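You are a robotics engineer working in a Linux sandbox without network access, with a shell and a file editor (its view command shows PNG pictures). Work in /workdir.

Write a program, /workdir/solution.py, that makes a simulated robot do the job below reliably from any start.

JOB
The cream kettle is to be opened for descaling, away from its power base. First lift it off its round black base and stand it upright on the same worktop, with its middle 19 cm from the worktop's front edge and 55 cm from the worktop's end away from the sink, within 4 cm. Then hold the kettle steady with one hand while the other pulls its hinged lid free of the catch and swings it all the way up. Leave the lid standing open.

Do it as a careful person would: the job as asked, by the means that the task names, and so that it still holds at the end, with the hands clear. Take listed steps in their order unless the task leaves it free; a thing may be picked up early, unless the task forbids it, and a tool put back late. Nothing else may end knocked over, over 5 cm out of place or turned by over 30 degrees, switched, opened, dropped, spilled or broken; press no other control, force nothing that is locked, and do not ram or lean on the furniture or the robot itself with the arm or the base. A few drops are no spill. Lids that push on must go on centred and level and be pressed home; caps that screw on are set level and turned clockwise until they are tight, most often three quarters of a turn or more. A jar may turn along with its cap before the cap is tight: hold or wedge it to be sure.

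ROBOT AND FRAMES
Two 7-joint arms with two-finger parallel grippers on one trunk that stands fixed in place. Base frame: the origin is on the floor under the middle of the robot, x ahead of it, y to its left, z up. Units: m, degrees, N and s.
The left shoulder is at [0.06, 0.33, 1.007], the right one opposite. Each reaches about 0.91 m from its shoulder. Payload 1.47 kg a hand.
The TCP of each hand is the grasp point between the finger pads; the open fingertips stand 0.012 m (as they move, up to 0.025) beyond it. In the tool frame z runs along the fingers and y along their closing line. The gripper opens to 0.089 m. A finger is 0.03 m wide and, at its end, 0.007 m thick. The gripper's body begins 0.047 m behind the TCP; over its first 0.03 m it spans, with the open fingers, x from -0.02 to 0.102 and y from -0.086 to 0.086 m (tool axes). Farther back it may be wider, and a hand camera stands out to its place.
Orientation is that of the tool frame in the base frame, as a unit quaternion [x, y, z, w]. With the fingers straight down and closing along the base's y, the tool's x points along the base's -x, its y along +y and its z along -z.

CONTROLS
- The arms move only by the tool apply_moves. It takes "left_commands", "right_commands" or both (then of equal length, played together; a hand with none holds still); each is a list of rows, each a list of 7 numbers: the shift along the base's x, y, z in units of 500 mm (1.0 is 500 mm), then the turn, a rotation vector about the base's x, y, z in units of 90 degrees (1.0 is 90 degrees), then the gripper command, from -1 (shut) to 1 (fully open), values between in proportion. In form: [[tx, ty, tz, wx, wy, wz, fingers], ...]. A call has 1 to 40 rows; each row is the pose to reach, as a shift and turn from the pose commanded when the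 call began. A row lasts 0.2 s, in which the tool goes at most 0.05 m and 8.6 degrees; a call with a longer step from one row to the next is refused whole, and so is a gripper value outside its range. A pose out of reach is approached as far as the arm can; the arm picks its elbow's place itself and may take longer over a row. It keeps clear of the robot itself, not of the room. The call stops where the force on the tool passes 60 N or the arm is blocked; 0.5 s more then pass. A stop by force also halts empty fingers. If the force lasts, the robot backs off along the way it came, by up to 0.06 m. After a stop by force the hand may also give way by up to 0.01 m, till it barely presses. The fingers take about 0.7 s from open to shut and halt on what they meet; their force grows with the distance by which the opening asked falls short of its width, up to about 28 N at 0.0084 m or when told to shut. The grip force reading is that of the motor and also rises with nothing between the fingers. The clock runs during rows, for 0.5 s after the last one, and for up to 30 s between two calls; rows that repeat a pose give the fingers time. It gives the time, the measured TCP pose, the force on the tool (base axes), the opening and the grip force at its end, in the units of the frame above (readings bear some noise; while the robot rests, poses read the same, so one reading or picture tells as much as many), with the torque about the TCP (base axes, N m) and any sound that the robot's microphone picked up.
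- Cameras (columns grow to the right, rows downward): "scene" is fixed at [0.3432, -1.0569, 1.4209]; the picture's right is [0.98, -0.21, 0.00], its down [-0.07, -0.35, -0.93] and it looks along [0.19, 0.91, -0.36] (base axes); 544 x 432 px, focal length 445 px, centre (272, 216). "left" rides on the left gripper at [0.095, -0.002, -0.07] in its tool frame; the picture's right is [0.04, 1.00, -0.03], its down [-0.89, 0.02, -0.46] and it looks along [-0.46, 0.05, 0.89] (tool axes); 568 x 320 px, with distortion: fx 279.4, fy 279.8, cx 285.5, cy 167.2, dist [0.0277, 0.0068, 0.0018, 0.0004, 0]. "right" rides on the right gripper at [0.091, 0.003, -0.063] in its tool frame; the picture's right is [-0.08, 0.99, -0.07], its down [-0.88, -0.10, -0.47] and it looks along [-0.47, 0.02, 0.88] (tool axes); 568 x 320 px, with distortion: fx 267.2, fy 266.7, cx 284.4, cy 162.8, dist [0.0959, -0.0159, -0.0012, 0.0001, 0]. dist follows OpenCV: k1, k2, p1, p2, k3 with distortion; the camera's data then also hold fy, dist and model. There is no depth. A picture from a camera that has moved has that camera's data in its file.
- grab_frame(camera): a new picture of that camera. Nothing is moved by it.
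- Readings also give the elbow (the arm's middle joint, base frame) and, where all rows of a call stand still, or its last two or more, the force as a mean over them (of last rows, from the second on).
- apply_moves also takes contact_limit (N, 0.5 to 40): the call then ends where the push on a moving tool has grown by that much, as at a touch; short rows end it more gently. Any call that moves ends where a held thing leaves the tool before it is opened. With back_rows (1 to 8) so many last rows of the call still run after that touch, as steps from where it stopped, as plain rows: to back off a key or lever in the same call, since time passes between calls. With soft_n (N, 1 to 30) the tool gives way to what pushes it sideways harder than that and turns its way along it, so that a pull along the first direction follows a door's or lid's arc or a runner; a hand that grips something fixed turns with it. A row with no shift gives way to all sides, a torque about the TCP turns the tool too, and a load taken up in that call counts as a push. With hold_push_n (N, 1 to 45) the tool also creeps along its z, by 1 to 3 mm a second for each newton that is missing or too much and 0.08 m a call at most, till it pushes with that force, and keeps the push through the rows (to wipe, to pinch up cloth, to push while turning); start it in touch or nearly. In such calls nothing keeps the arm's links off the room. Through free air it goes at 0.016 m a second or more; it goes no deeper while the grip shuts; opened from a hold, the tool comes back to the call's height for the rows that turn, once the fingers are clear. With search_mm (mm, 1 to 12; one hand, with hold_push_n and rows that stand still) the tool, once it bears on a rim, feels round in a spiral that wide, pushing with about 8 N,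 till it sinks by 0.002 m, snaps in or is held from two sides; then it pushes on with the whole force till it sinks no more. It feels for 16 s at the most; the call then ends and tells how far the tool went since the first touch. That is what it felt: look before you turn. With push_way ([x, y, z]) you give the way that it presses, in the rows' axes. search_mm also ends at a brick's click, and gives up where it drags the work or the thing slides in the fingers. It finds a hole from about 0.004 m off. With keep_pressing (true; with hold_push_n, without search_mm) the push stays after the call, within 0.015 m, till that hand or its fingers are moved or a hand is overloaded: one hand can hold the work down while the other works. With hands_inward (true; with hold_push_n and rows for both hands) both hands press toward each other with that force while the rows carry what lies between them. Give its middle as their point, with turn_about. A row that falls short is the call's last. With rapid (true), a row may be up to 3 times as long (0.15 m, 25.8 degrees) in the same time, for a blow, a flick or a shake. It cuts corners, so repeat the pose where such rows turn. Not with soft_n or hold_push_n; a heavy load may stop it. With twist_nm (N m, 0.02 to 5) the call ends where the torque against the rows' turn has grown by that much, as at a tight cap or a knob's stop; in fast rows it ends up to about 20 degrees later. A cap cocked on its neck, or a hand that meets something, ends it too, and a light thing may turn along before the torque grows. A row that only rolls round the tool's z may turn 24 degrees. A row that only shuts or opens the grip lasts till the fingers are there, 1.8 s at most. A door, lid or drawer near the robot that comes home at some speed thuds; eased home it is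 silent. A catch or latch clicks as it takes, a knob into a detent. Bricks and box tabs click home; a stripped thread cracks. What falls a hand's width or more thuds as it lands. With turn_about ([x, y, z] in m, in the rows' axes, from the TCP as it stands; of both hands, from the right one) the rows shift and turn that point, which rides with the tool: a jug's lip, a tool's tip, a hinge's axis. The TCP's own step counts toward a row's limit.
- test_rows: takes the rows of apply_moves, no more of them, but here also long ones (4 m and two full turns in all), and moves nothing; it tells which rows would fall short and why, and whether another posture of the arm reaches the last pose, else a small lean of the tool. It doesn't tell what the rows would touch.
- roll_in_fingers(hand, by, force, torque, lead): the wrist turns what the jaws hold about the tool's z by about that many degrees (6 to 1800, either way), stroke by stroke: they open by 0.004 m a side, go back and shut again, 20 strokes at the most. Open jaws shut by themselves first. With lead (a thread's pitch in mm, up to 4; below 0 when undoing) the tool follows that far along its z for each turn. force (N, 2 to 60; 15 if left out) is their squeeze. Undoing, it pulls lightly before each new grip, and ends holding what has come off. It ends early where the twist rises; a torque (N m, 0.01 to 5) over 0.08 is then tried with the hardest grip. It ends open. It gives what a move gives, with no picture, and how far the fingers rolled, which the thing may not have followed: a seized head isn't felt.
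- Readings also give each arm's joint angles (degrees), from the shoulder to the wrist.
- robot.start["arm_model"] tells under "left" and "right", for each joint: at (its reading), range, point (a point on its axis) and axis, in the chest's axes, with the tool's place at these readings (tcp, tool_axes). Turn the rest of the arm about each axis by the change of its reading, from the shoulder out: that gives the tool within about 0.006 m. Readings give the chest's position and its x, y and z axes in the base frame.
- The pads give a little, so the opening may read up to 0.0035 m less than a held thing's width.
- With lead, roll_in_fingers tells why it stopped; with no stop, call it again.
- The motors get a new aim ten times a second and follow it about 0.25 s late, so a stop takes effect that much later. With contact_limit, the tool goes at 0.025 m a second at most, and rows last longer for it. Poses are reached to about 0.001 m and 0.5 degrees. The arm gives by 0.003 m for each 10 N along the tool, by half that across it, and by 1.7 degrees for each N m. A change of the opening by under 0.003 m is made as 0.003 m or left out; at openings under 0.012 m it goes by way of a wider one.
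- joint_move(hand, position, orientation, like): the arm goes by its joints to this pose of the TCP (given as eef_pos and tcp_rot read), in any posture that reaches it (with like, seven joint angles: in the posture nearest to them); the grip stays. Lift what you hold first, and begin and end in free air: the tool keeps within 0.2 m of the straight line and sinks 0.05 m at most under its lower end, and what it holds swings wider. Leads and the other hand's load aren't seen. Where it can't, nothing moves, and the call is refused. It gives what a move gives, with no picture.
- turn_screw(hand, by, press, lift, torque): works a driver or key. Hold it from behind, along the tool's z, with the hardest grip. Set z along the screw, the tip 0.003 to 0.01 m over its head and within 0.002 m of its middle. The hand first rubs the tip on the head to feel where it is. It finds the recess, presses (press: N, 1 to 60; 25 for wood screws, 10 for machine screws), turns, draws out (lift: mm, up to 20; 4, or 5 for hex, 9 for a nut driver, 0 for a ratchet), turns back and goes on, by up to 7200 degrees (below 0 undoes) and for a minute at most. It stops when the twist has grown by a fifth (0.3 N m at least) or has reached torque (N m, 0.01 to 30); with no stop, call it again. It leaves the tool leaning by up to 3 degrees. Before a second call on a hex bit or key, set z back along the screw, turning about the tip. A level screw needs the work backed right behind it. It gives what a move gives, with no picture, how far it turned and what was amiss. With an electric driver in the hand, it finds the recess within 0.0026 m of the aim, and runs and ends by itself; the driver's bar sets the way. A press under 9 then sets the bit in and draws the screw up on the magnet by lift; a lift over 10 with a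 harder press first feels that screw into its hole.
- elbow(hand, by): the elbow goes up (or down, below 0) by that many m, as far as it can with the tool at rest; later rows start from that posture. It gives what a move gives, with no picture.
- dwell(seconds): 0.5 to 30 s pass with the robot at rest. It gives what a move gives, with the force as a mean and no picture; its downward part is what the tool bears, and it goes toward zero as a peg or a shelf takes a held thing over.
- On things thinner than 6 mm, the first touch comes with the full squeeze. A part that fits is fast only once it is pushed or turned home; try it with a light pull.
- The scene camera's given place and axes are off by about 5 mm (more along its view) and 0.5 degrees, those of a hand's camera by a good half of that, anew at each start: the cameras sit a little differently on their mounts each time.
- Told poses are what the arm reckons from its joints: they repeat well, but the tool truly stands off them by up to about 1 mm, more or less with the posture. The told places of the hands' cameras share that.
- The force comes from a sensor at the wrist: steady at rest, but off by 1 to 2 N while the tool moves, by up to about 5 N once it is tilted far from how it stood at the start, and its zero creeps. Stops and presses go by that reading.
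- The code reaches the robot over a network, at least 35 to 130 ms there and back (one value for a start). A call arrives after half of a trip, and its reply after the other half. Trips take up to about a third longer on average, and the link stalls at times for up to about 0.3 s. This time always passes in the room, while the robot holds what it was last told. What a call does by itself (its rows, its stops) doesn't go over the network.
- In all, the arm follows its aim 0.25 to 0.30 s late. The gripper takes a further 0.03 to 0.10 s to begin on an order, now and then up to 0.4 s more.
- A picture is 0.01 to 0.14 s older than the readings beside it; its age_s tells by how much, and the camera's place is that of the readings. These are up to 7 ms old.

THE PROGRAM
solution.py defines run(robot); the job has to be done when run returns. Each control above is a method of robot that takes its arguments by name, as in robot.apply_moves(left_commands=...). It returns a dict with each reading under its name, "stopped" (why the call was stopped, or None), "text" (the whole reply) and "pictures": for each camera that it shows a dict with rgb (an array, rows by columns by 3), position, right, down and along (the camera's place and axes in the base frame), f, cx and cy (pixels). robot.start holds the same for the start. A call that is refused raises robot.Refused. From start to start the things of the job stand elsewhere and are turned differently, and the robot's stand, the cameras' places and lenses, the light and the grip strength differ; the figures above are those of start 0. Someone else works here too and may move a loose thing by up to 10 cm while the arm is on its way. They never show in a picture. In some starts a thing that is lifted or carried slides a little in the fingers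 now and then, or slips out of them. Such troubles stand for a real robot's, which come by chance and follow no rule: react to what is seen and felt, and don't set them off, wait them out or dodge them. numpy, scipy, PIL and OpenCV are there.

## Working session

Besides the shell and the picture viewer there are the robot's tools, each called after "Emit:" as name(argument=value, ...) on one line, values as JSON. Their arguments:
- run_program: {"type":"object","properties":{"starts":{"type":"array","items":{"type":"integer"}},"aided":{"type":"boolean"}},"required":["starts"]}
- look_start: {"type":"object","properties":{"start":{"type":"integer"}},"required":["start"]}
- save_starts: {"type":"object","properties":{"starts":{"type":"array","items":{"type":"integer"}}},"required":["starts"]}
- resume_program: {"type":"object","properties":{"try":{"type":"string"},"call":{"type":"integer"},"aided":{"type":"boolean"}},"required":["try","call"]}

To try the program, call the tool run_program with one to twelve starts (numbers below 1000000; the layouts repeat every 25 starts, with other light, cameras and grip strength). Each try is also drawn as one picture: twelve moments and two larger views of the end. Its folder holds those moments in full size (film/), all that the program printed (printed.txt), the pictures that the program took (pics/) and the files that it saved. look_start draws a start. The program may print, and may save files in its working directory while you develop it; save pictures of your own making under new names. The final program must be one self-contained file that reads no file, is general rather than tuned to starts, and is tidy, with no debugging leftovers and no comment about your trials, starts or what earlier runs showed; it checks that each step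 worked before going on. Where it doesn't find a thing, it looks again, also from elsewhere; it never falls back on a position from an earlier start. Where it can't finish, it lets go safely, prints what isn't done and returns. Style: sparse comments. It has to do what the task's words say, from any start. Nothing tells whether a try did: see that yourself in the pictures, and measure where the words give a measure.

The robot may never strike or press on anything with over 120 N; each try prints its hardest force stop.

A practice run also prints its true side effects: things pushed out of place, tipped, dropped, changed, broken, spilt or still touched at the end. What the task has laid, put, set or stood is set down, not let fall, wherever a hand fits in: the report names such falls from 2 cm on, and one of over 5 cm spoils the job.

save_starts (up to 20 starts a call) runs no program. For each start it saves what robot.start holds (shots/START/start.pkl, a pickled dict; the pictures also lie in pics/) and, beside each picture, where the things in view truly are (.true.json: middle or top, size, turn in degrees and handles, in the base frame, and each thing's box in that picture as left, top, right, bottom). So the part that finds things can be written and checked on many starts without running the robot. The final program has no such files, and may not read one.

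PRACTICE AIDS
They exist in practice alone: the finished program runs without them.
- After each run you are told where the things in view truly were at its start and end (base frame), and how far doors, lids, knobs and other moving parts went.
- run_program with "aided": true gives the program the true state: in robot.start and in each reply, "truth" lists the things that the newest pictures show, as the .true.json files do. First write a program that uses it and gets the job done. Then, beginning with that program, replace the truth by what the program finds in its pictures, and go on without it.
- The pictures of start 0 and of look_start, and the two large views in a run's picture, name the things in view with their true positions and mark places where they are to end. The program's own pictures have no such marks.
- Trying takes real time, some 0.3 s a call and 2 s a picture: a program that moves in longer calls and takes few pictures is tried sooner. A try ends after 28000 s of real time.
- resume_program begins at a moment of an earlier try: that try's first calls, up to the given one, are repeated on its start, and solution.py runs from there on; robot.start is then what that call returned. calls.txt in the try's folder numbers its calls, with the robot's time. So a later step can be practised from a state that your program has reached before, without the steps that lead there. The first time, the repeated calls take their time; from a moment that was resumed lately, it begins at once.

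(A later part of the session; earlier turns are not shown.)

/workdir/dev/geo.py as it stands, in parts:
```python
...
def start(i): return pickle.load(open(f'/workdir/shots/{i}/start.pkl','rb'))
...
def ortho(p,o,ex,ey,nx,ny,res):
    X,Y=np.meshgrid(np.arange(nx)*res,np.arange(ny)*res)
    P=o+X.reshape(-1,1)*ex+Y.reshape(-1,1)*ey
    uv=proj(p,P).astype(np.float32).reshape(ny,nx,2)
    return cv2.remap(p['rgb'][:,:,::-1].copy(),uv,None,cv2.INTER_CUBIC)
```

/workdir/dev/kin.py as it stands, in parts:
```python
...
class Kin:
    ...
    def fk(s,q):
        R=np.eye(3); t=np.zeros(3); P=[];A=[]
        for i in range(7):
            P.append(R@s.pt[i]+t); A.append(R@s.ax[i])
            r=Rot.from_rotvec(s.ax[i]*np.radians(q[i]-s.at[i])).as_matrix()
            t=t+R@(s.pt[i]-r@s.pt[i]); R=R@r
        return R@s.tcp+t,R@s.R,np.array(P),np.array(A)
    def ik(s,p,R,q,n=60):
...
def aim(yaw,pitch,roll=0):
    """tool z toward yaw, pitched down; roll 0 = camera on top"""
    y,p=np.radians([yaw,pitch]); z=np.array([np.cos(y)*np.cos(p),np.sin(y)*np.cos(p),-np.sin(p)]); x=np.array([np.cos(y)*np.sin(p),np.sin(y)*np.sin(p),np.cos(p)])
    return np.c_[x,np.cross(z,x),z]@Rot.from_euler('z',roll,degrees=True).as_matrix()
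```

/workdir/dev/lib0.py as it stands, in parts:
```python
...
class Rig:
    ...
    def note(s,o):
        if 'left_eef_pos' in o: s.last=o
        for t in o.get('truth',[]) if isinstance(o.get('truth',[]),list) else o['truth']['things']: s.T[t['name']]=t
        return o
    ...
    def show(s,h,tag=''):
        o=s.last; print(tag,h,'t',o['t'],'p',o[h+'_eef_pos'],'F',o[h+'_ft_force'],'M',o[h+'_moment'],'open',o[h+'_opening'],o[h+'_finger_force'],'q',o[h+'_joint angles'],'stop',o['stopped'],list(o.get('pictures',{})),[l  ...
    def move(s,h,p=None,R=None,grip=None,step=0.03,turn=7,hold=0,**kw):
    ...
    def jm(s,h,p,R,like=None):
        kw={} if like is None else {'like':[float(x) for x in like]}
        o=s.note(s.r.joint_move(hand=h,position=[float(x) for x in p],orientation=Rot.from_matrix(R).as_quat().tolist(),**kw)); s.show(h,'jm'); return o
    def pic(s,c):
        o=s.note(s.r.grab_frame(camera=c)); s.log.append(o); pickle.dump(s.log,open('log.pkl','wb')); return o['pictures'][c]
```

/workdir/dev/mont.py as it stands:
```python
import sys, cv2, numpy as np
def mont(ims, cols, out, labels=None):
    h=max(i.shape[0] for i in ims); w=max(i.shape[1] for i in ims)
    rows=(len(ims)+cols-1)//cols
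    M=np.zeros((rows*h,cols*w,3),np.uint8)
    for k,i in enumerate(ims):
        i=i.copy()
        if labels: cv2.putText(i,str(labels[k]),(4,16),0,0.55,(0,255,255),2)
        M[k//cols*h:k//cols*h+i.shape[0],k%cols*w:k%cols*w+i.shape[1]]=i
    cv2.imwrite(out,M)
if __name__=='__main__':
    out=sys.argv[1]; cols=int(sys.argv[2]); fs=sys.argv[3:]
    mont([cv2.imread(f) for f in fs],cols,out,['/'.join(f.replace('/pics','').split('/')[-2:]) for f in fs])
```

```bash
cd /workdir && ls runs/002_start0 runs/002_start0/pics runs/002_start0/film | head -80 | tr '\n' ' '; head -c 2500 runs/002_start0/printed.txt | tail -c 1500; cut -c1-150 runs/002_start0/calls.txt | head -5; python3 dev/mont.py dev/a.png 4 runs/002_start0/pics/0{0[1-9],1*,2*}_*.png 2>&1 | tail -1
```

```text
runs/002_start0: calls.txt film film.png log.pkl pics printed.txt solution.py  runs/002_start0/film: 00_0s.png 01_7s.png 02_7s.png 03_7s.png 04_11s.png 05_12s.png 06_12s.png 07_18s.png 08_21s.png 09_26s.png 10_26s.png 11_26s.png  runs/002_start0/pics: 000_left.json 000_left.png 000_right.json 000_right.png 000_scene.json 000_scene.png 003_right.json 003_right.png 004_scene.json 004_scene.png 006_right.json 006_right.png 008_right.json 008_right.png 009_scene.json 009_scene.png 011_right.json 011_right.png 012_scene.json 012_scene.png 014_left.json 014_left.png 017_left.json 017_left.png 019_left.json 019_left.png 020_scene.json 020_scene.png 023_left.json 023_left.png 024_scene.json 024_scene.png 
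t: 6.9
left_eef_pos: [0.3137, 0.0612, 1.3063]
left_tcp_rot: [0.002, 1.0, 0.0, 0.0]
left_ft_force: [-0.1, 0.1, 0.1]
left_moment: [-0.03, -0.01, 0.0]
left_opening: 0.0887
left_finger_force: 0.1
left_joint angles: [35.5, -0.5, 11.0, 57.3, 0.2, 123.3, -133.6]
left_elbow: [0.094, 0.294, 1.2999]
right_eef_pos: [0.3598, -0.2999, 1.2495]
right_tcp_rot: [0.923, -0.002, 0.384, -0.001]
right_ft_force: [-0.2, 0.1, 0.5]
right_moment: [-0.01, 0.05, -0.01]
right_opening: 0.0887
right_finger_force: 0.1
right_joint angles: [-62.5, -42.4, 20.5, 105.3, -136.8, -78.7, 143.0]
right_elbow: [0.0021, -0.1794, 1.257]
chest position: [-0.0001, -0.0001, 1.0071]
chest axes: [[1.0, 0.0, 0.0], [0.0, 1.0, 0.0], [0.0, 0.0, 1.0]]
taken dict_keys(['stopped', 'text', 'taken', 'truth', 'pictures'])
move right t 9.0 p [0.4502, -0.2804, 1.1807] F [0.0, 0.0, 0.9] M [-0.01, 0.11, -0.03] open 0.0887 0.1 q [-26.9, -54.7, 10.0, 158.7, -74.1, -23.0, 77.2] stop None [] []
t: 9.0
left_eef_pos: [0.3137, 0.0611, 1.3063]
left_tcp_rot: [0.002, 1.0, 0.0, 0.0]
left_ft_force: [0.1, 0.2, -0.1]
left_moment: [-0.04, 0.02, -0.01]
left_opening: 0.0887
left_finger_force: 0.1
left_joint angles: [35.5, -0.6, 11.0, 57.3, 0.2, 123.2, -133.6]
left_elbow: [0.094, 0.294, 1.2999]
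right_eef_pos: [0.4502, -0.2804, 1.1807]
right_tcp_rot: [0.767, 0.002, 0.641, 0.002]
right_ft_force: [0.0, 0.0, 0.9]
right_moment: [-0.01, 0.11, -0.03]
right_opening: 0.0887
right_finger_force: 0.1
right_joint angles: [-26.9, -54.7, 10.0, 158.7, -74.1, -23.0, 77.2]1 6.9 s joint_move
2 7.0 s grab_frame
3 7.1 s grab_frame
4 9.0 s apply_moves
5 9.1 s grab_frame
```

View /workdir/runs/002_start0/film.png

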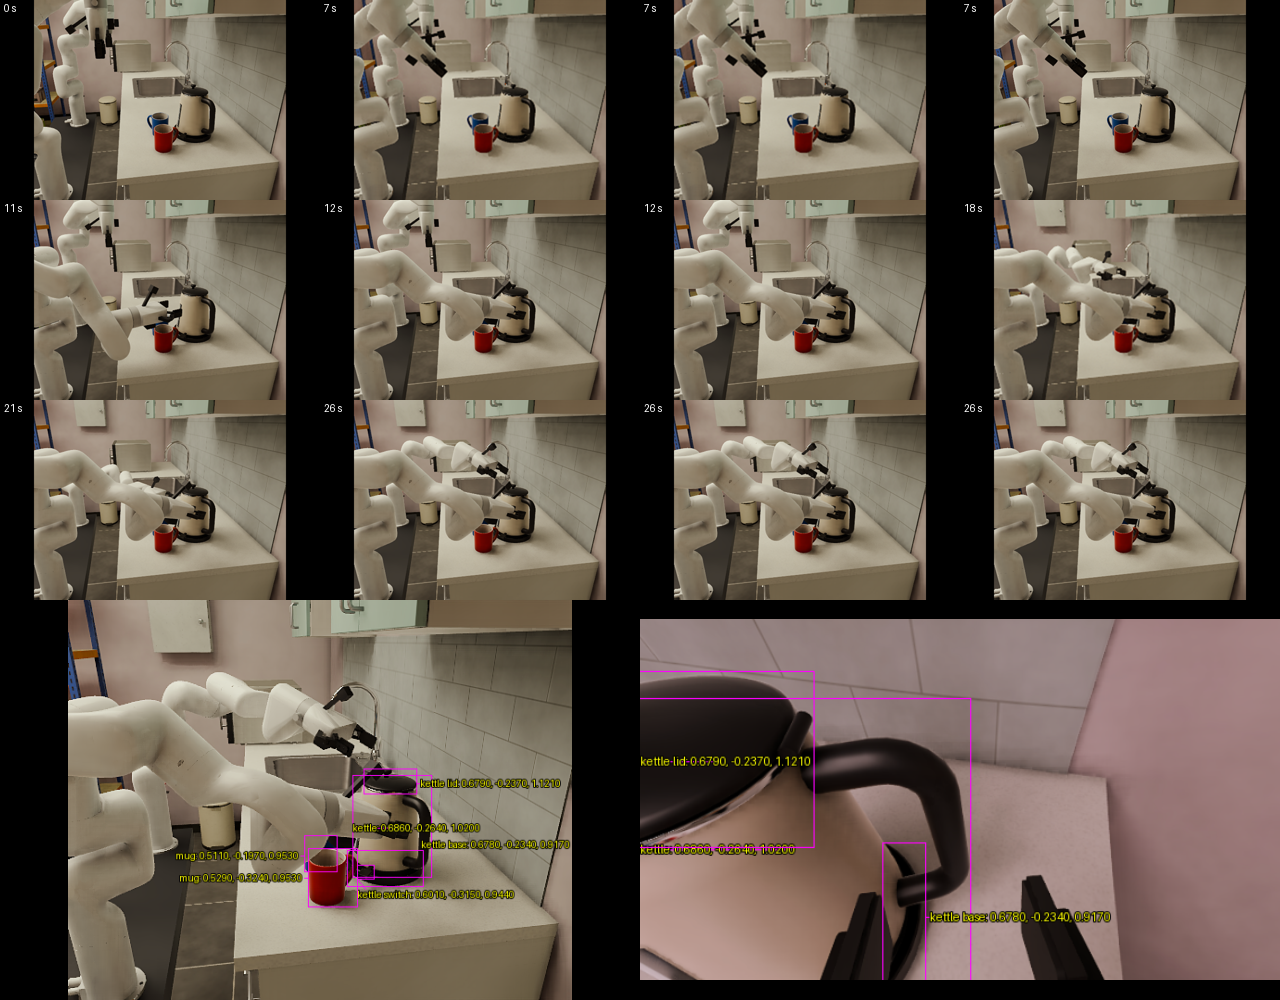

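```bash
cd /workdir && P=runs/002_start0/pics; python3 dev/mont.py dev/a.png 3 $P/003_right.png $P/006_right.png $P/008_right.png $P/014_left.png $P/017_left.png $P/019_left.png $P/023_left.png $P/009_scene.png $P/024_scene.png; python3 -c "
import pickle
for o in pickle.load(open('runs/002_start0/log.pkl','rb')):
    for t in o['truth']:
        if t['name'] in ('kettle base','kettle switch') or t['name'] not in ('kettle','mug','kettle lid','right worktop'): t.pop('box',None); print(t)
" | sort -u
```

```text
{'name': 'kettle base', 'centre': [0.678, -0.234, 0.917], 'size': [0.179, 0.179, 0.023], 'yaw': -74.0, 'tilt': 0, 'foot_top_z': [0.906, 0.929]}
{'name': 'kettle switch', 'centre': [0.601, -0.315, 0.944], 'handles': [[0.597, -0.319, 0.948]], 'moves': 'turns', 'axis': [0.73, -0.69, 0.0], 'pivot': [0.628, -0.287, 0.944], 'now': 0.0, 'shut_open': [0.0, 14.0]}
{'name': 'second drawer', 'centre': [0.578, -0.168, 0.637], 'handles': [[0.334, -0.154, 0.655]], 'moves': 'slides', 'axis': [-1.0, 0.06, 0.0], 'now': 0.0, 'shut_open': [0.0, 0.475]}
{'name': 'top drawer', 'centre': [0.578, -0.168, 0.783], 'handles': [[0.334, -0.154, 0.801]], 'moves': 'slides', 'axis': [-1.0, 0.06, 0.0], 'now': 0.0, 'shut_open': [0.0, 0.475]}
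```

View /workdir/dev/a.png

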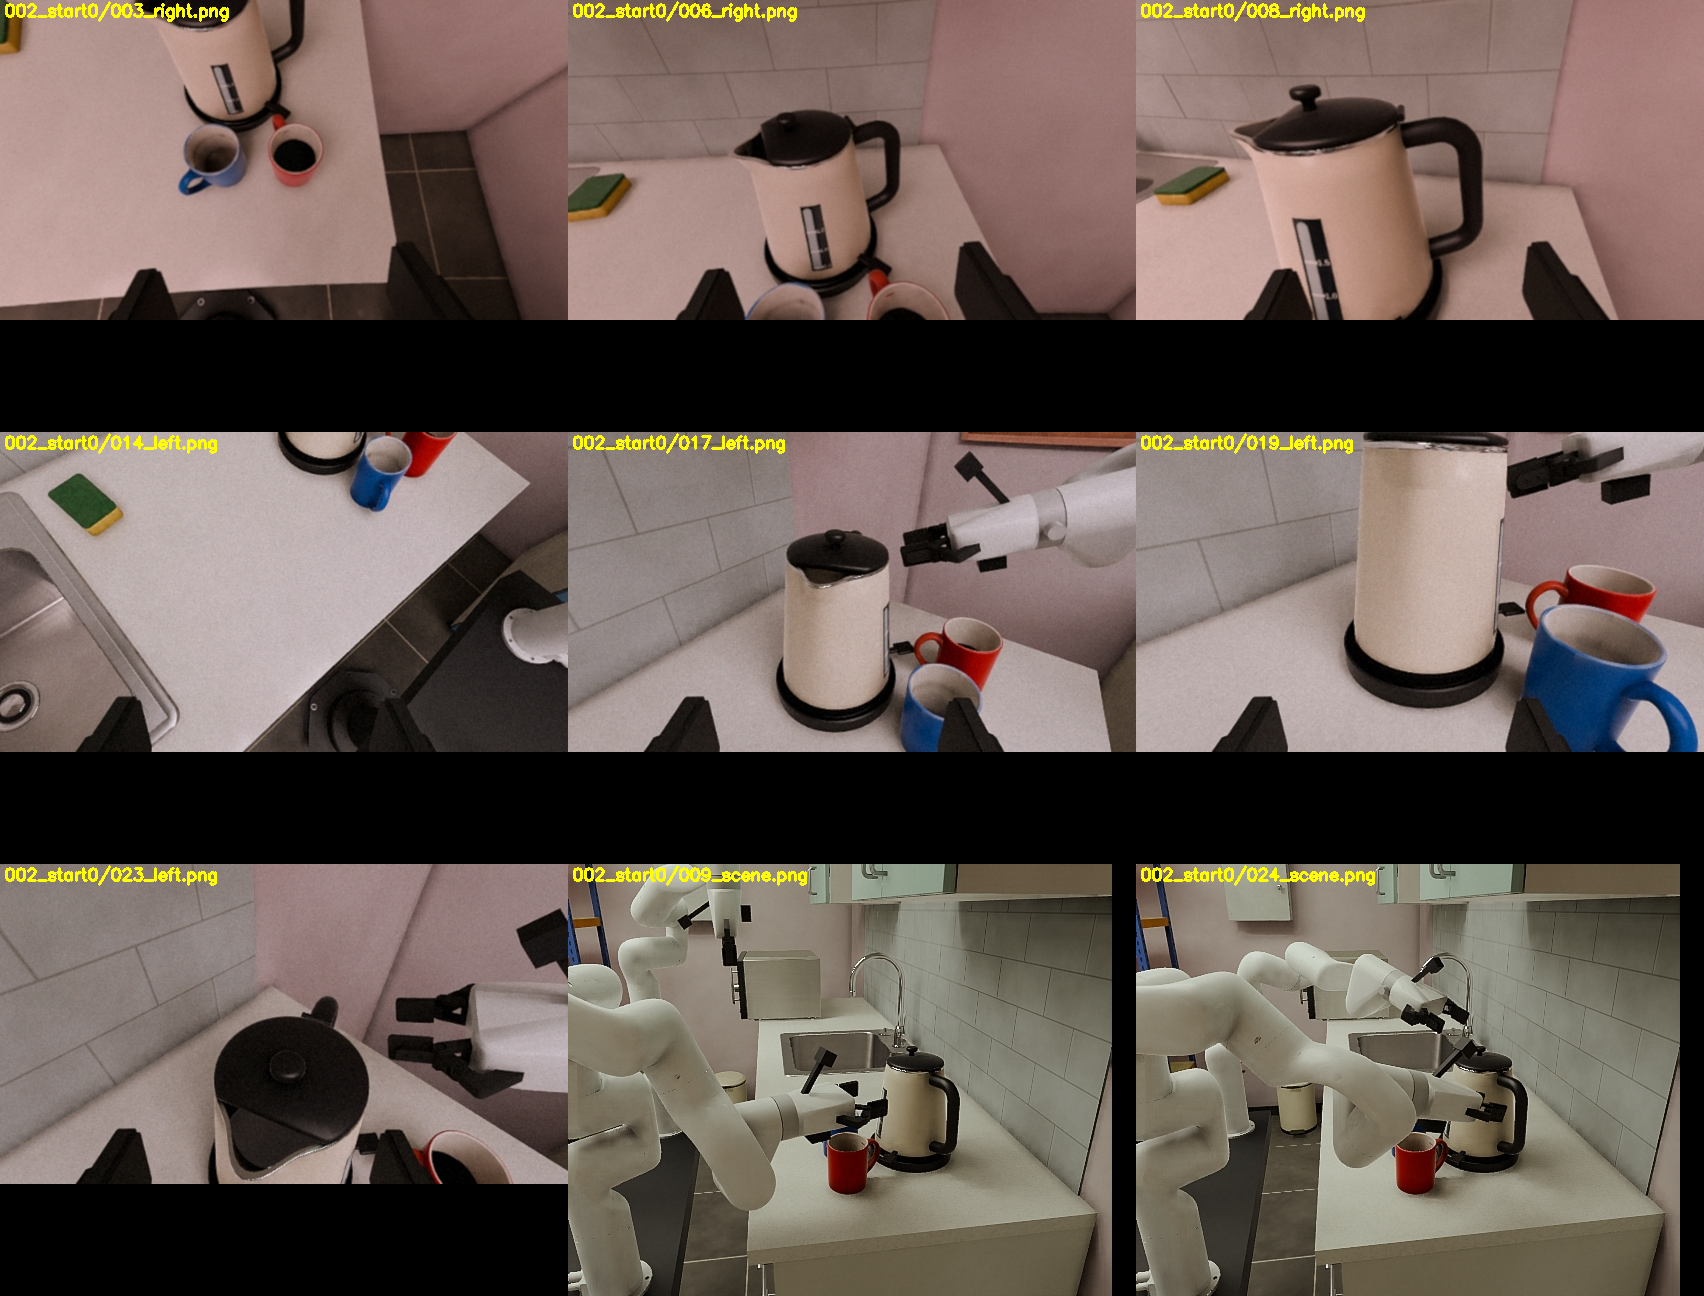

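```bash
cd /workdir && cat > dev/o.py <<'E'
import sys; sys.path.insert(0,'dev')
from geo import *; from mont import mont
L=pickle.load(open('runs/002_start0/log.pkl','rb'))
P=[list(o['pictures'].values())[0] for o in L]
a=np.radians(-73.3); e=np.array([np.cos(a),np.sin(a),0]); c=np.array([0.6772,-0.234,0.922]); Z=np.array([0,0,1.])
ims=[]
for k in [2,3,5]:
    res=0.0004
    im=ortho(P[k],c-0.11*e+0.25*Z,e,-Z,680,700,res)
    im=(255*(im/255.)**0.6).astype(np.uint8)
    for x in range(-10,17,2):
        u=int((x/100+0.11)/res); im[:,u]=im[:,u]*0.6+(0,100,0); cv2.putText(im,str(x),(u,12),0,0.4,(255,0,0))
    for z in range(-2,25,2):
        v=int((0.25-z/100)/res); im[v]=im[v]*0.6+(0,100,0); cv2.putText(im,str(z),(0,v),0,0.4,(255,0,0))
    ims.append(im)
mont(ims,3,'dev/b.png')
E
python3 dev/o.py
```

```text
(no output)
```

View /workdir/dev/b.png

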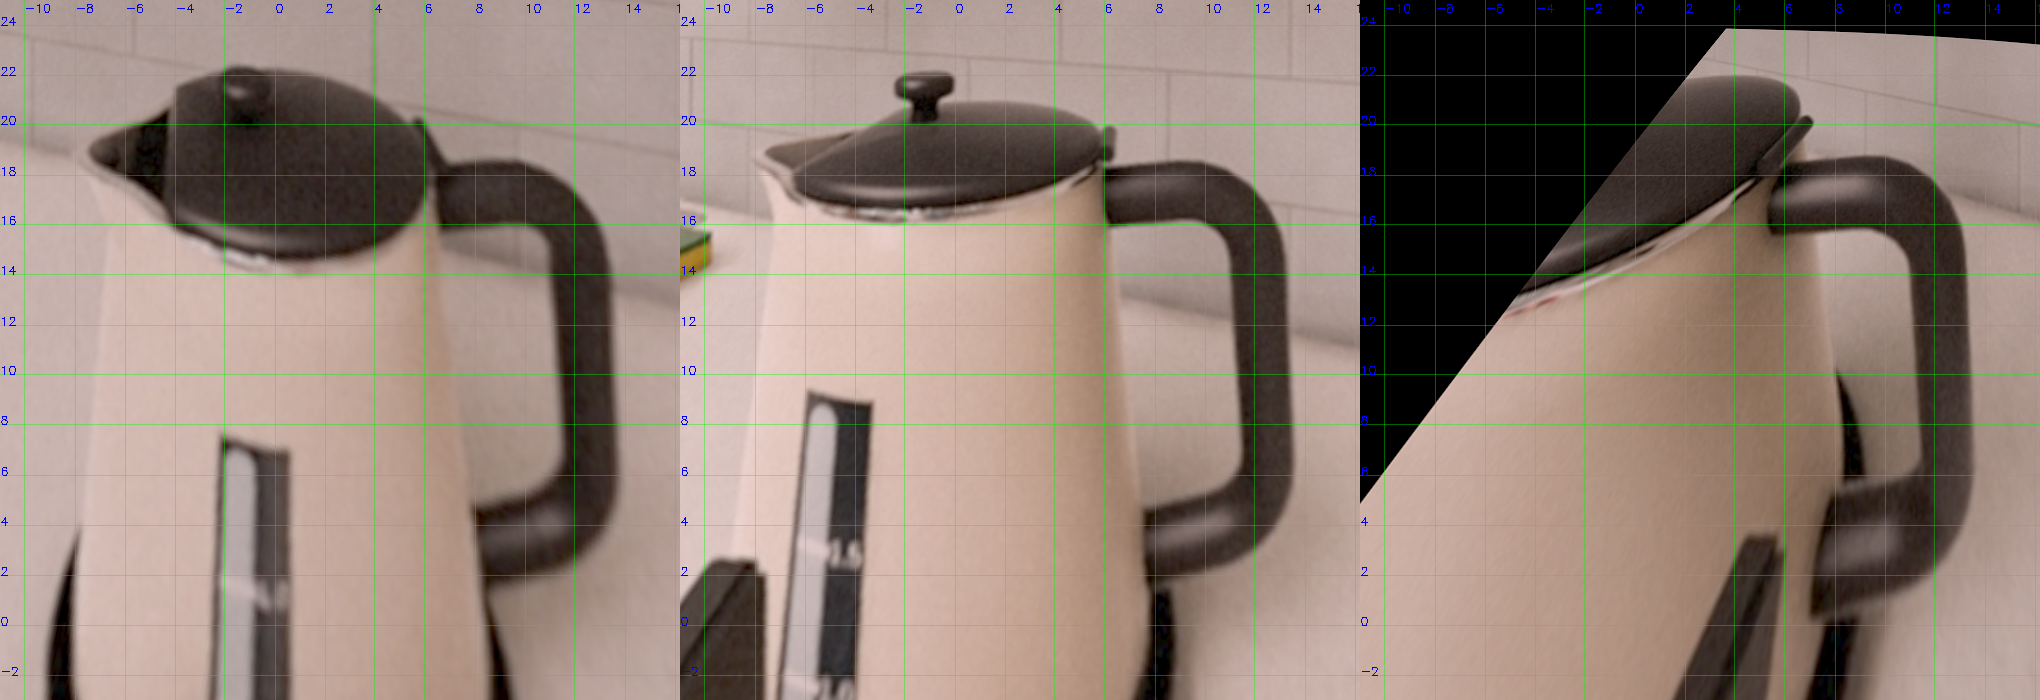

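```bash
cd /workdir && cat > dev/m1.py <<'E'
def kframe(g):
    l=g.T['kettle lid']; k=g.T['kettle']; a=np.radians(k['yaw']); e=np.array([np.cos(a),np.sin(a),0])
    return np.array(l['pivot'])-0.062*e-[0,0,0.199],e,k['yaw']
def run(robot):
    g=Rig(robot); Z=np.array([0,0,1.])
    g.jm('right',[0.45,-0.3,1.25],aim(0,20),[60,-40,-60,130,0,30,0])
    g.pic('scene'); c,e,yaw=kframe(g)
    R=aim(yaw+90,35); h=c+0.124*e+0.135*Z
    g.move('right',h-0.1*R[:,2],R,grip=0.2); g.pic('scene')
    g.move('right',h,R,contact_limit=8); g.pic('right')
    g.move('right',grip=-1,hold=3); g.pic('right'); print(g.T['kettle'])
    for dz in [0.005,0.01,0.02,0.04]:
        g.move('right',h+dz*Z,R,step=0.004,hold=3); g.pic('scene'); print(g.T['kettle'])
    g.pic('right')
    g.note(robot.dwell(seconds=5)); g.show('right'); g.pic('scene'); print(g.T['kettle'])
E
cat dev/kin.py dev/lib0.py dev/m1.py > solution.py
```

```text
(no output)
```

Emit:
run_program(starts=[0,11], aided=true)

```text
start 0: the program ran to its end; ended at 28 s after 19 calls; force stops 0; side effects: kettle is still touched; picture: runs/003_start0/film.png
truly, at the start (base frame, m): kettle middle [0.686, -0.264, 1.02], turned -73.0 degrees; right worktop top [0.644, -0.116, 0.906], turned -93.0 degrees; kettle lid middle [0.679, -0.237, 1.121], turned to -0.0 degrees (shut 0.0, open 82.0); mug middle [0.529, -0.324, 0.953], turned 19.0 degrees; mug middle [0.511, -0.197, 0.953], turned 134.0 degrees
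truly, at the end (base frame, m): kettle middle [0.684, -0.269, 1.053], turned -72.0 degrees; right worktop top [0.644, -0.116, 0.906], turned -93.0 degrees; kettle lid middle [0.676, -0.236, 1.152], turned to -0.0 degrees (shut 0.0, open 82.0); kettle switch middle [0.6, -0.327, 0.981], turned to 0.0 degrees (shut 0.0, open 14.0); kettle base middle [0.678, -0.234, 0.917], turned -74.0 degrees; mug middle [0.529, -0.324, 0.953], turned 19.0 degrees; mug middle [0.511, -0.197, 0.953], turned 134.0 degrees; top drawer middle [0.578, -0.168, 0.783], slid to 0.0 (shut 0.0, open 0.475)
truly, parts that move: kettle lid turns from 0 (shut) to 82 (open) degrees: -0 at the start, -0 to -0 on the way, -0 at the end; kettle switch turns from 0 (shut) to 14 (open) degrees: 0 at the start, 0 to 0 on the way, 0 at the end; top drawer slides from 0 (shut) to 475 (open) mm: 0 at the start, 0 to 0 on the way, 0 at the end
.9, -39.9, -9.9, 125.8, 115.0, -47.4, -115.1] stop None [] []
move right t 6.9 p [0.6355, -0.3761, 1.1152] F [-0.2, -0.5, 0.6] M [0.03, 0.06, 0.05] open 0.0527 0.1 q [104.4, -46.8, -74.6, 95.0, 121.5, -44.4, -163.6] stop None [] []
move right t 11.6 p [0.7126, -0.352, 1.0571] F [0.1, -0.3, 0.5] M [0.0, 0.07, 0.03] open 0.0527 0.0 q [122.4, -50.3, -89.8, 87.0, 112.0, -39.0, -158.3] stop None [] []
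move right t 13.5 p [0.7129, -0.3523, 1.0568] F [-0.8, 1.7, 0.8] M [-0.52, -0.03, -0.01] open 0.0245 27.4 q [122.7, -49.7, -90.3, 87.2, 111.5, -39.0, -157.9] stop None [] []
{'name': 'kettle', 'centre': [0.686, -0.266, 1.02], 'size': [0.219, 0.156, 0.196], 'yaw': -73.0, 'tilt': 0, 'foot_top_z': [0.922, 1.119], 'handles': [[0.714, -0.356, 1.035]]}
move right t 15.3 p [0.7147, -0.3536, 1.0589] F [-0.3, 0.1, -11.3] M [-1.17, -0.32, 0.0] open 0.0245 28.0 q [122.7, -50.4, -89.7, 86.6, 111.4, -39.3, -159.2] stop None [] []
{'name': 'kettle', 'centre': [0.688, -0.268, 1.021], 'size': [0.219, 0.156, 0.196], 'yaw': -73.0, 'tilt': 1, 'foot_top_z': [0.922, 1.12], 'handles': [[0.716, -0.357, 1.037]]}
move right t 18.0 p [0.7113, -0.3517, 1.0699] F [-0.3, -0.2, -13.5] M [-1.39, -0.45, -0.01] open 0.0267 28.6 q [123.4, -52.3, -87.3, 83.3, 113.6, -42.7, -160.9] stop None [] []
{'name': 'kettle', 'centre': [0.683, -0.267, 1.03], 'size': [0.219, 0.156, 0.196], 'yaw': -72.0, 'tilt': 2, 'foot_top_z': [0.928, 1.132], 'handles': [[0.712, -0.356, 1.047]]}
move right t 19.7 p [0.7134, -0.3517, 1.0777] F [-0.1, 0.2, -13.0] M [-1.38, -0.36, -0.05] open 0.0273 27.8 q [124.0, -51.4, -87.5, 82.8, 112.7, -43.1, -160.9] stop None [] []
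{'name': 'kettle', 'centre': [0.685, -0.268, 1.035], 'size': [0.219, 0.156, 0.196], 'yaw': -72.0, 'tilt': 3, 'foot_top_z': [0.93, 1.14], 'handles': [[0.714, -0.356, 1.055]]}
move right t 22.2 p [0.7128, -0.352, 1.0965] F [-0.5, 0.0, -13.0] M [-1.36, -0.41, -0.03] open 0.0273 27.8 q [125.6, -49.2, -89.1, 78.2, 118.1, -44.3, -165.3] stop None [] []
{'name': 'kettle', 'centre': [0.684, -0.269, 1.054], 'size': [0.219, 0.156, 0.196], 'yaw': -72.0, 'tilt': 3, 'foot_top_z': [0.948, 1.159], 'handles': [[0.714, -0.357, 1.074]]}
 right t 28.0 p [0.7128, -0.3519, 1.0962] F [-0.3, -0.1, -13.2] M [-1.35, -0.42, -0.01] open 0.0273 28.1 q [125.5, -49.2, -89.1, 78.3, 118.1, -44.2, -165.3] stop None [] []
{'name': 'kettle', 'centre': [0.684, -0.269, 1.053], 'size': [0.219, 0.156, 0.196], 'yaw': -72.0, 'tilt': 4, 'foot_top_z': [0.948, 1.159], 'handles': [[0.714, -0.357, 1.074]]}

start 11: the program ran to its end; ended at 27 s after 19 calls; force stops 0; side effects: kettle is still touched; picture: runs/003_start11/film.png
truly, at the start (base frame, m): kettle middle [0.764, -0.197, 1.023], turned -70.0 degrees; right worktop top [0.681, -0.054, 0.909], turned -88.0 degrees; kettle lid middle [0.755, -0.17, 1.124], turned to -0.0 degrees (shut 0.0, open 82.0); mug middle [0.47, -0.28, 0.957], turned 20.0 degrees
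truly, at the end (base frame, m): kettle middle [0.761, -0.198, 1.044], turned -70.0 degrees; right worktop top [0.681, -0.054, 0.909], turned -88.0 degrees; kettle lid middle [0.752, -0.172, 1.145], turned to -0.0 degrees (shut 0.0, open 82.0); kettle switch middle [0.679, -0.253, 0.968], turned to 0.0 degrees (shut 0.0, open 14.0); kettle base middle [0.751, -0.166, 0.921], turned -72.0 degrees; mug middle [0.57, -0.08, 0.957], turned 111.0 degrees; mug middle [0.47, -0.28, 0.957], turned 20.0 degrees; top drawer middle [0.62, -0.113, 0.786], slid to 0.0 (shut 0.0, open 0.475)
truly, parts that move: kettle lid turns from 0 (shut) to 82 (open) degrees: -0 at the start, -0 to -0 on the way, -0 at the end; kettle switch turns from 0 (shut) to 14 (open) degrees: 0 at the start, 0 to 0 on the way, 0 at the end; top drawer slides from 0 (shut) to 475 (open) mm: 0 at the start, 0 to 0 on the way, 0 at the end
89 0.0 q [50.9, -39.9, -10.4, 125.7, 114.6, -47.9, -115.0] stop None [] []
move right t 8.1 p [0.7201, -0.3117, 1.1174] F [0.2, 0.0, 0.2] M [-0.01, 0.05, 0.0] open 0.0528 0.0 q [133.9, -48.7, -91.1, 70.3, 120.3, -47.8, -168.7] stop None [] []
move right t 13.0 p [0.7958, -0.2832, 1.0604] F [0.2, -0.3, 0.0] M [0.02, 0.01, 0.03] open 0.0528 0.0 q [157.0, -70.0, -75.8, 43.7, 90.7, -59.0, -175.6] stop None [] []
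move right t 14.9 p [0.796, -0.2828, 1.0596] F [0.6, 2.1, 0.2] M [-0.43, -0.04, -0.13] open 0.0248 23.3 q [157.1, -69.8, -76.4, 44.0, 90.2, -58.9, -175.3] stop None [] []
{'name': 'kettle', 'centre': [0.764, -0.198, 1.023], 'size': [0.219, 0.156, 0.196], 'yaw': -70.0, 'tilt': 0, 'foot_top_z': [0.925, 1.122], 'handles': [[0.797, -0.286, 1.038]]}
move right t 15.9 p [0.796, -0.2853, 1.0603] F [-0.3, 0.8, -7.0] M [-0.73, -0.21, -0.06] open 0.0248 23.1 q [157.4, -69.7, -76.3, 43.1, 90.4, -59.2, -176.1] stop None [] []
{'name': 'kettle', 'centre': [0.765, -0.2, 1.023], 'size': [0.219, 0.156, 0.196], 'yaw': -70.0, 'tilt': 0, 'foot_top_z': [0.925, 1.121], 'handles': [[0.797, -0.288, 1.038]]}
move right t 17.9 p [0.7954, -0.2832, 1.0709] F [0.0, -0.1, -11.0] M [-1.22, -0.36, 0.02] open 0.0248 23.9 q [158.2, -69.1, -75.3, 41.2, 90.8, -59.6, -176.2] stop None [] []
{'name': 'kettle', 'centre': [0.765, -0.198, 1.035], 'size': [0.219, 0.156, 0.196], 'yaw': -70.0, 'tilt': 1, 'foot_top_z': [0.936, 1.135], 'handles': [[0.797, -0.286, 1.049]]}
move right t 19.7 p [0.7932, -0.2823, 1.0734] F [0.1, 0.5, -10.7] M [-1.16, -0.36, -0.06] open 0.0248 24.0 q [157.1, -69.1, -75.0, 43.3, 90.5, -59.5, -174.8] stop None [] []
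{'name': 'kettle', 'centre': [0.762, -0.197, 1.038], 'size': [0.219, 0.156, 0.196], 'yaw': -70.0, 'tilt': 1, 'foot_top_z': [0.938, 1.137], 'handles': [[0.794, -0.285, 1.052]]}
move right t 21.0 p [0.7928, -0.2832, 1.0808] F [0.3, 0.0, -11.1] M [-1.18, -0.38, 0.0] open 0.0248 23.7 q [158.3, -68.6, -74.3, 40.8, 90.3, -60.3, -176.2] stop None [] []
{'name': 'kettle', 'centre': [0.762, -0.198, 1.044], 'size': [0.219, 0.156, 0.196], 'yaw': -70.0, 'tilt': 1, 'foot_top_z': [0.945, 1.144], 'handles': [[0.794, -0.286, 1.059]]}
 right t 26.8 p [0.7928, -0.2833, 1.0805] F [0.0, 0.2, -11.1] M [-1.16, -0.42, -0.02] open 0.0248 23.7 q [158.3, -68.6, -74.3, 40.8, 90.4, -60.3, -176.2] stop None [] []
{'name': 'kettle', 'centre': [0.761, -0.198, 1.044], 'size': [0.219, 0.156, 0.196], 'yaw': -70.0, 'tilt': 1, 'foot_top_z': [0.945, 1.143], 'handles': [[0.794, -0.286, 1.058]]}
```

View /workdir/runs/003_start11/film.png

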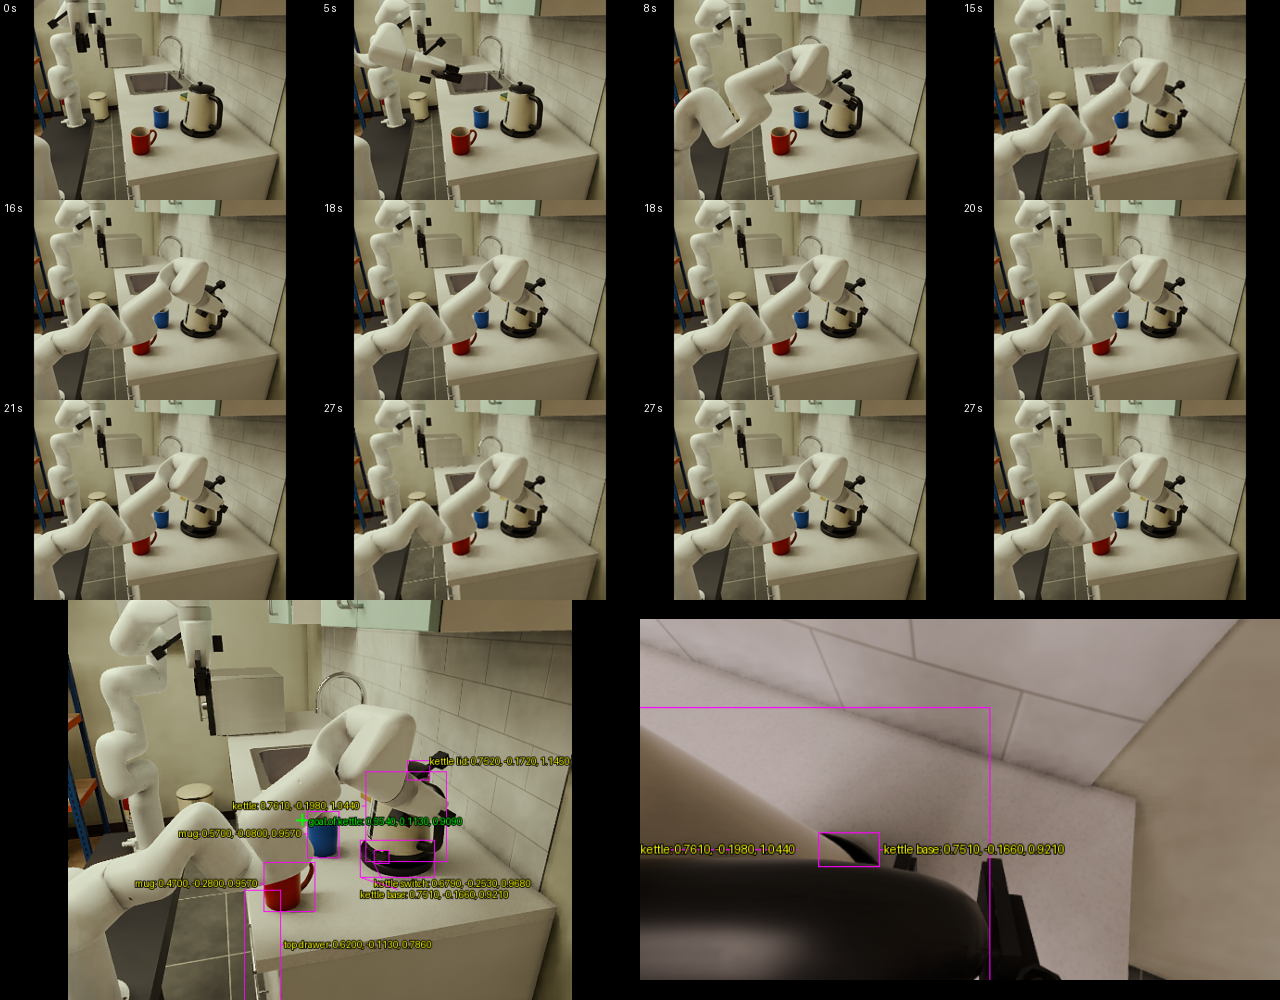

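```bash
cd /workdir && head -3 runs/003_start11/printed.txt; cat runs/003_start11/calls.txt | tr '\n' ';'
```

```text
jm right t 5.0 p [0.4496, -0.2998, 1.2497] F [0.2, 0.2, -0.1] M [0.0, 0.0, -0.02] open 0.0889 0.0 q [50.9, -39.9, -10.4, 125.7, 114.6, -47.9, -115.0] stop None [] []
move right t 8.1 p [0.7201, -0.3117, 1.1174] F [0.2, 0.0, 0.2] M [-0.01, 0.05, 0.0] open 0.0528 0.0 q [133.9, -48.7, -91.1, 70.3, 120.3, -47.8, -168.7] stop None [] []
move right t 13.0 p [0.7958, -0.2832, 1.0604] F [0.2, -0.3, 0.0] M [0.02, 0.01, 0.03] open 0.0528 0.0 q [157.0, -70.0, -75.8, 43.7, 90.7, -59.0, -175.6] stop None [] []
1 5.0 s joint_move;2 5.1 s grab_frame;3 8.1 s apply_moves;4 8.2 s grab_frame;5 13.0 s apply_moves;6 13.1 s grab_frame;7 14.9 s apply_moves;8 14.9 s grab_frame;9 15.9 s apply_moves;10 16.0 s grab_frame;11 17.9 s apply_moves;12 17.9 s grab_frame;13 19.7 s apply_moves;14 19.8 s grab_frame;15 21.0 s apply_moves;16 21.1 s grab_frame;17 21.2 s grab_frame;18 26.8 s dwell;19 26.9 s grab_frame;
```

```bash
cd /workdir && cat > dev/t.py <<'E'
import sys; sys.path.insert(0,'dev')
from geo import *; from kin import *
np.set_printoptions(precision=1,suppress=True,linewidth=200)
s=start(0)
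seqs=[('right',[[-62.5,-42.4,20.5,105.3,-136.8,-78.7,143.0],[-26.9,-54.7,10.0,158.7,-74.1,-23.0,77.2],[-53.4,1.2,30.6,153.7,-42.9,-70.5,16.5],[-54.5,5.5,27.8,126.6,-74.2,-41.0,48.7]]),
('left',[[38.2,-52.5,-15.0,128.6,3.2,60.2,-21.0],[127.3,-55.8,-76.9,133.1,11.0,-22.1,-64.3],[142.1,-81.5,-94.2,127.1,-9.2,-29.6,-74.4],[132.0,-28.6,-86.8,109.5,18.2,7.1,-49.6],[175.3,-28.4,-129.2,91.9,-31.9,0.8,9.0]]),
('right',[[50.9,-39.9,-9.9,125.8,115.0,-47.4,-115.1],[104.4,-46.8,-74.6,95.0,121.5,-44.4,-163.6],[122.4,-50.3,-89.8,87.0,112.0,-39.0,-158.3]]),
('right',[[50.9,-39.9,-10.4,125.7,114.6,-47.9,-115.0],[133.9,-48.7,-91.1,70.3,120.3,-47.8,-168.7],[157.0,-70.0,-75.8,43.7,90.7,-59.0,-175.6]])]
for h,Q in seqs:
    K=Kin(s,h)
    for a,b in zip(Q,Q[1:]):
        p0,R0=K.fk(a)[:2]; p1,R1=K.fk(b)[:2]; w=Rot.from_matrix(R1@R0.T).as_rotvec(); q=np.array(a)
        for t in np.linspace(0,1,40): q,e=K.ik(p0+t*(p1-p0),Rot.from_rotvec(w*t).as_matrix()@R0,q)
        print(np.array(b),q)
E
python3 dev/t.py
```

```text
[-26.9 -54.7  10.  158.7 -74.1 -23.   77.2] [-29.2 -54.9  11.1 158.2 -75.4 -24.7  79.1]
[-53.4   1.2  30.6 153.7 -42.9 -70.5  16.5] [-53.9   1.2  31.1 153.7 -42.9 -70.5  16.5]
[-54.5   5.5  27.8 126.6 -74.2 -41.   48.7] [-55.5   5.5  28.8 126.7 -74.1 -40.9  48.6]
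[127.3 -55.8 -76.9 133.1  11.  -22.1 -64.3] [127.2 -55.6 -77.1 133.1  10.1 -22.1 -63.4]
[142.1 -81.5 -94.2 127.1  -9.2 -29.6 -74.4] [142.  -82.1 -93.6 127.2  -7.8 -29.5 -76.2]
[132.  -28.6 -86.8 109.5  18.2   7.1 -49.6] [132.  -28.3 -86.8 109.4  19.3   7.2 -50.4]
[ 175.3  -28.4 -129.2   91.9  -31.9    0.8    9. ] [ 175.   -28.4 -129.2   91.9  -32.     0.8    9.1]
[ 104.4  -46.8  -74.6   95.   121.5  -44.4 -163.6] [ 104.3  -46.4  -74.9   94.9  122.2  -44.  -164.1]
[ 122.4  -50.3  -89.8   87.   112.   -39.  -158.3] [ 122.5  -49.3  -90.9   86.8  113.7  -38.2 -159.2]
[ 133.9  -48.7  -91.1   70.3  120.3  -47.8 -168.7] [ 133.9  -48.6  -91.2   70.3  120.5  -47.7 -168.8]
[ 157.   -70.   -75.8   43.7   90.7  -59.  -175.6] [ 156.5  -67.5  -82.1   43.6   97.3  -56.4 -175. ]
```

```bash
cd /workdir && cat >> dev/kin.py <<'E'
def posture(K,p,R,seed):
    idx=[0,1,3,4,5,6]
    def f(x):
        q=np.array(seed,float); q[idx]=x; a,B=K.fk(q)[:2]
        return np.r_[p-a,0.3*Rot.from_matrix(R@B.T).as_rotvec()]
    q=np.array(seed,float); q[idx]=least_squares(f,q[idx]).x; return q
E
cat >> dev/lib0.py <<'E'
Z=np.array([0,0,1.])
def unit(yaw): return np.array([np.cos(np.radians(yaw)),np.sin(np.radians(yaw)),0])
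def kframe(g):
    l=g.T['kettle lid']; k=g.T['kettle']; e=unit(k['yaw'])
    return np.array(l['pivot'])-0.062*e-[0,0,0.199],e,k['yaw']
def kk(g):
    g.pic('scene'); k=g.T['kettle']; print('   kettle',k['centre'],k['yaw'],k['tilt'],k['foot_top_z'],'lid',g.T['kettle lid']['now'])
E
cat > dev/m1.py <<'E'
def run(robot):
    g=Rig(robot); K={h:Kin(robot.start,h) for h in ('left','right')}
    w=g.T['right worktop']; u=unit(w['yaw']); v=unit(w['yaw']+90); goal=np.array(w['top'])-0.118*v-0.174*u
    p,R=np.array([0.42,0.33,1.25]),aim(-20,45); q=posture(K['left'],p,R,[0,-30,0,130,0,30,0]); print(q)
    g.jm('left',p,R,q)
    p,R=np.array([0.5,-0.3,1.22]),aim(0,45); q=posture(K['right'],p,R,[0,-30,0,130,0,30,0]); print(q)
    g.jm('right',p,R,q); g.pic('right')
    g.pic('scene'); c,e,yaw=kframe(g)
    R=aim(yaw+90,48); h=c+0.124*e+0.125*Z-0.005*R[:,2]
    g.move('right',h-0.1*R[:,2],R,grip=0.2); g.pic('right')
    g.note(robot.elbow(hand='right',by=0.3)); g.show('right','elbow'); print(g.last['right_elbow'])
    g.move('right',h,R,contact_limit=8); g.pic('right')
    g.move('right',grip=-1,hold=3); kk(g)
    g.move('right',h+0.03*Z,R,step=0.003,hold=3); kk(g); g.pic('right')
    yaw2=w['yaw']-15; e2=unit(yaw2); R2=aim(yaw2+90,48)
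    c2=goal-0.016*e2; h2=c2+0.124*e2+0.125*Z-0.005*R2[:,2]
    hm=h+0.03*Z+u*((c2-c)@u)
    g.move('right',hm,R,step=0.015,hold=2); kk(g)
    g.move('right',h2+0.025*Z,R2,step=0.015,turn=3,hold=2); kk(g)
    g.move('right',h2-0.01*Z,R2,step=0.002,contact_limit=8); kk(g)
    g.move('right',h2,R2,step=0.002,hold=2); kk(g)
    g.move('right',grip=0.2,hold=3); kk(g)
    g.move('right',h2-0.1*R2[:,2],R2); kk(g); g.pic('right')
E
cat dev/kin.py dev/lib0.py dev/m1.py > solution.py
```

```text
(no output)
```

Emit:
run_program(starts=[0], aided=true)

```text
start 0: the program ran to its end; ended at 41 s after 27 calls; force stops 0; side effects: none; picture: runs/004_start0/film.png
truly, at the start (base frame, m): kettle middle [0.686, -0.264, 1.02], turned -73.0 degrees; right worktop top [0.644, -0.116, 0.906], turned -93.0 degrees; kettle lid middle [0.679, -0.237, 1.121], turned to -0.0 degrees (shut 0.0, open 82.0); mug middle [0.529, -0.324, 0.953], turned 19.0 degrees; mug middle [0.511, -0.197, 0.953], turned 134.0 degrees
truly, at the end (base frame, m): kettle middle [0.529, 0.059, 1.004], turned -106.0 degrees; right worktop top [0.644, -0.116, 0.906], turned -93.0 degrees; kettle lid middle [0.537, 0.085, 1.105], turned to -0.0 degrees (shut 0.0, open 82.0); kettle switch middle [0.43, 0.061, 0.928], turned to 0.0 degrees (shut 0.0, open 14.0); mug middle [0.511, -0.197, 0.953], turned 134.0 degrees; mug middle [0.527, -0.318, 0.953], turned 29.0 degrees; kettle base middle [0.678, -0.234, 0.917], turned -74.0 degrees; top drawer middle [0.578, -0.168, 0.783], slid to 0.0 (shut 0.0, open 0.475)
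truly, parts that move: kettle lid turns from 0 (shut) to 82 (open) degrees: -0 at the start, -0 to -0 on the way, -0 at the end; kettle switch turns from 0 (shut) to 14 (open) degrees: 0 at the start, 0 to 0 on the way, 0 at the end; top drawer slides from 0 (shut) to 475 (open) mm: 0 at the start, 0 to 0 on the way, 0 at the end; second drawer slides from 0 (shut) to 475 (open) mm: 0 at the start, 0 to 0 on the way, 0 at the end
 -0.3, 0.2] M [0.02, 0.02, 0.02] open 0.0527 0.1 q [23.2, -5.8, -30.0, 113.4, 23.6, 34.9, -39.4] stop None [] []
elbow right t 9.8 p [0.6456, -0.3723, 1.1244] F [-0.1, -0.4, 0.6] M [0.02, 0.06, 0.03] open 0.0527 0.0 q [23.2, -5.8, -29.9, 113.5, 23.6, 34.8, -39.4] stop None [] []
[0.085, -0.348, 1.303]
move right t 14.4 p [0.7101, -0.3536, 1.0511] F [-0.1, -0.1, 0.3] M [0.01, 0.04, -0.01] open 0.0527 0.1 q [21.8, 10.8, -27.9, 106.9, 41.6, 29.5, -51.7] stop None [] []
move right t 16.3 p [0.7105, -0.3531, 1.0509] F [0.8, 1.6, 0.4] M [-0.58, -0.07, -0.05] open 0.0248 26.8 q [22.3, 10.8, -28.0, 107.2, 40.5, 28.4, -51.2] stop None [] []
   kettle [0.687, -0.266, 1.02] -73.0 0 [0.922, 1.118] lid -0.0
move right t 20.5 p [0.7098, -0.3536, 1.08] F [-0.1, -0.2, -13.4] M [-1.46, -0.38, -0.02] open 0.0251 28.3 q [21.9, 9.4, -28.7, 104.0, 37.4, 33.5, -47.0] stop None [] []
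   kettle [0.685, -0.266, 1.051] -73.0 2 [0.95, 1.152] lid -0.0
move right t 26.2 p [0.7256, -0.0485, 1.0794] F [-0.3, -0.2, -13.2] M [-1.41, -0.36, 0.03] open 0.0251 28.4 q [49.7, 23.9, -31.3, 89.4, 14.5, 28.5, -1.8] stop None [] []
   kettle [0.7, 0.038, 1.05] -72.0 1 [0.949, 1.15] lid -0.0
move right t 30.7 p [0.5013, -0.0372, 1.0619] F [-0.5, 0.0, -13.4] M [-1.37, 0.55, 0.01] open 0.026 28.1 q [176.5, 4.5, -130.9, 114.9, -41.7, 58.0, 84.5] stop None [] []
   kettle [0.534, 0.047, 1.026] -110.0 2 [0.924, 1.128] lid -0.0
move right t 35.0 p [0.4945, -0.0399, 1.0345] F [-0.3, 0.5, -10.7] M [-1.22, 0.46, 0.01] open 0.0257 27.6 q [154.7, 17.0, -114.6, 125.4, -31.2, 40.9, 80.3] stop stopped in row 18 (right hand): the force on the tool changed by as much as was asked; the commanded pose now lies on the row's line, as far along as the tool got [] []
   kettle [0.522, 0.048, 1.005] -105.0 2 [0.904, 1.107] lid -0.0
move right t 36.8 p [0.4991, -0.0378, 1.0365] F [-1.3, 0.4, -9.5] M [-1.2, 0.28, 0.04] open 0.0257 27.2 q [151.2, 14.2, -110.4, 122.3, -33.2, 44.7, 80.9] stop None [] []
   kettle [0.526, 0.05, 1.005] -105.0 1 [0.905, 1.105] lid -0.0
move right t 38.7 p [0.5024, -0.035, 1.0399] F [-1.9, -2.1, 3.4] M [0.17, -0.07, 0.12] open 0.0527 0.1 q [150.1, 13.2, -109.2, 121.1, -33.8, 45.4, 80.8] stop None [] []
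   kettle [0.529, 0.059, 1.004] -106.0 0 [0.906, 1.102] lid -0.0
move right t 41.0 p [0.4344, -0.0182, 1.1018] F [-0.2, 0.0, 0.7] M [0.01, 0.06, -0.01] open 0.0533 0.0 q [161.0, 28.4, -118.0, 118.7, -14.5, 55.4, 68.6] stop None [] []
   kettle [0.529, 0.059, 1.004] -106.0 0 [0.906, 1.102] lid -0.0
```

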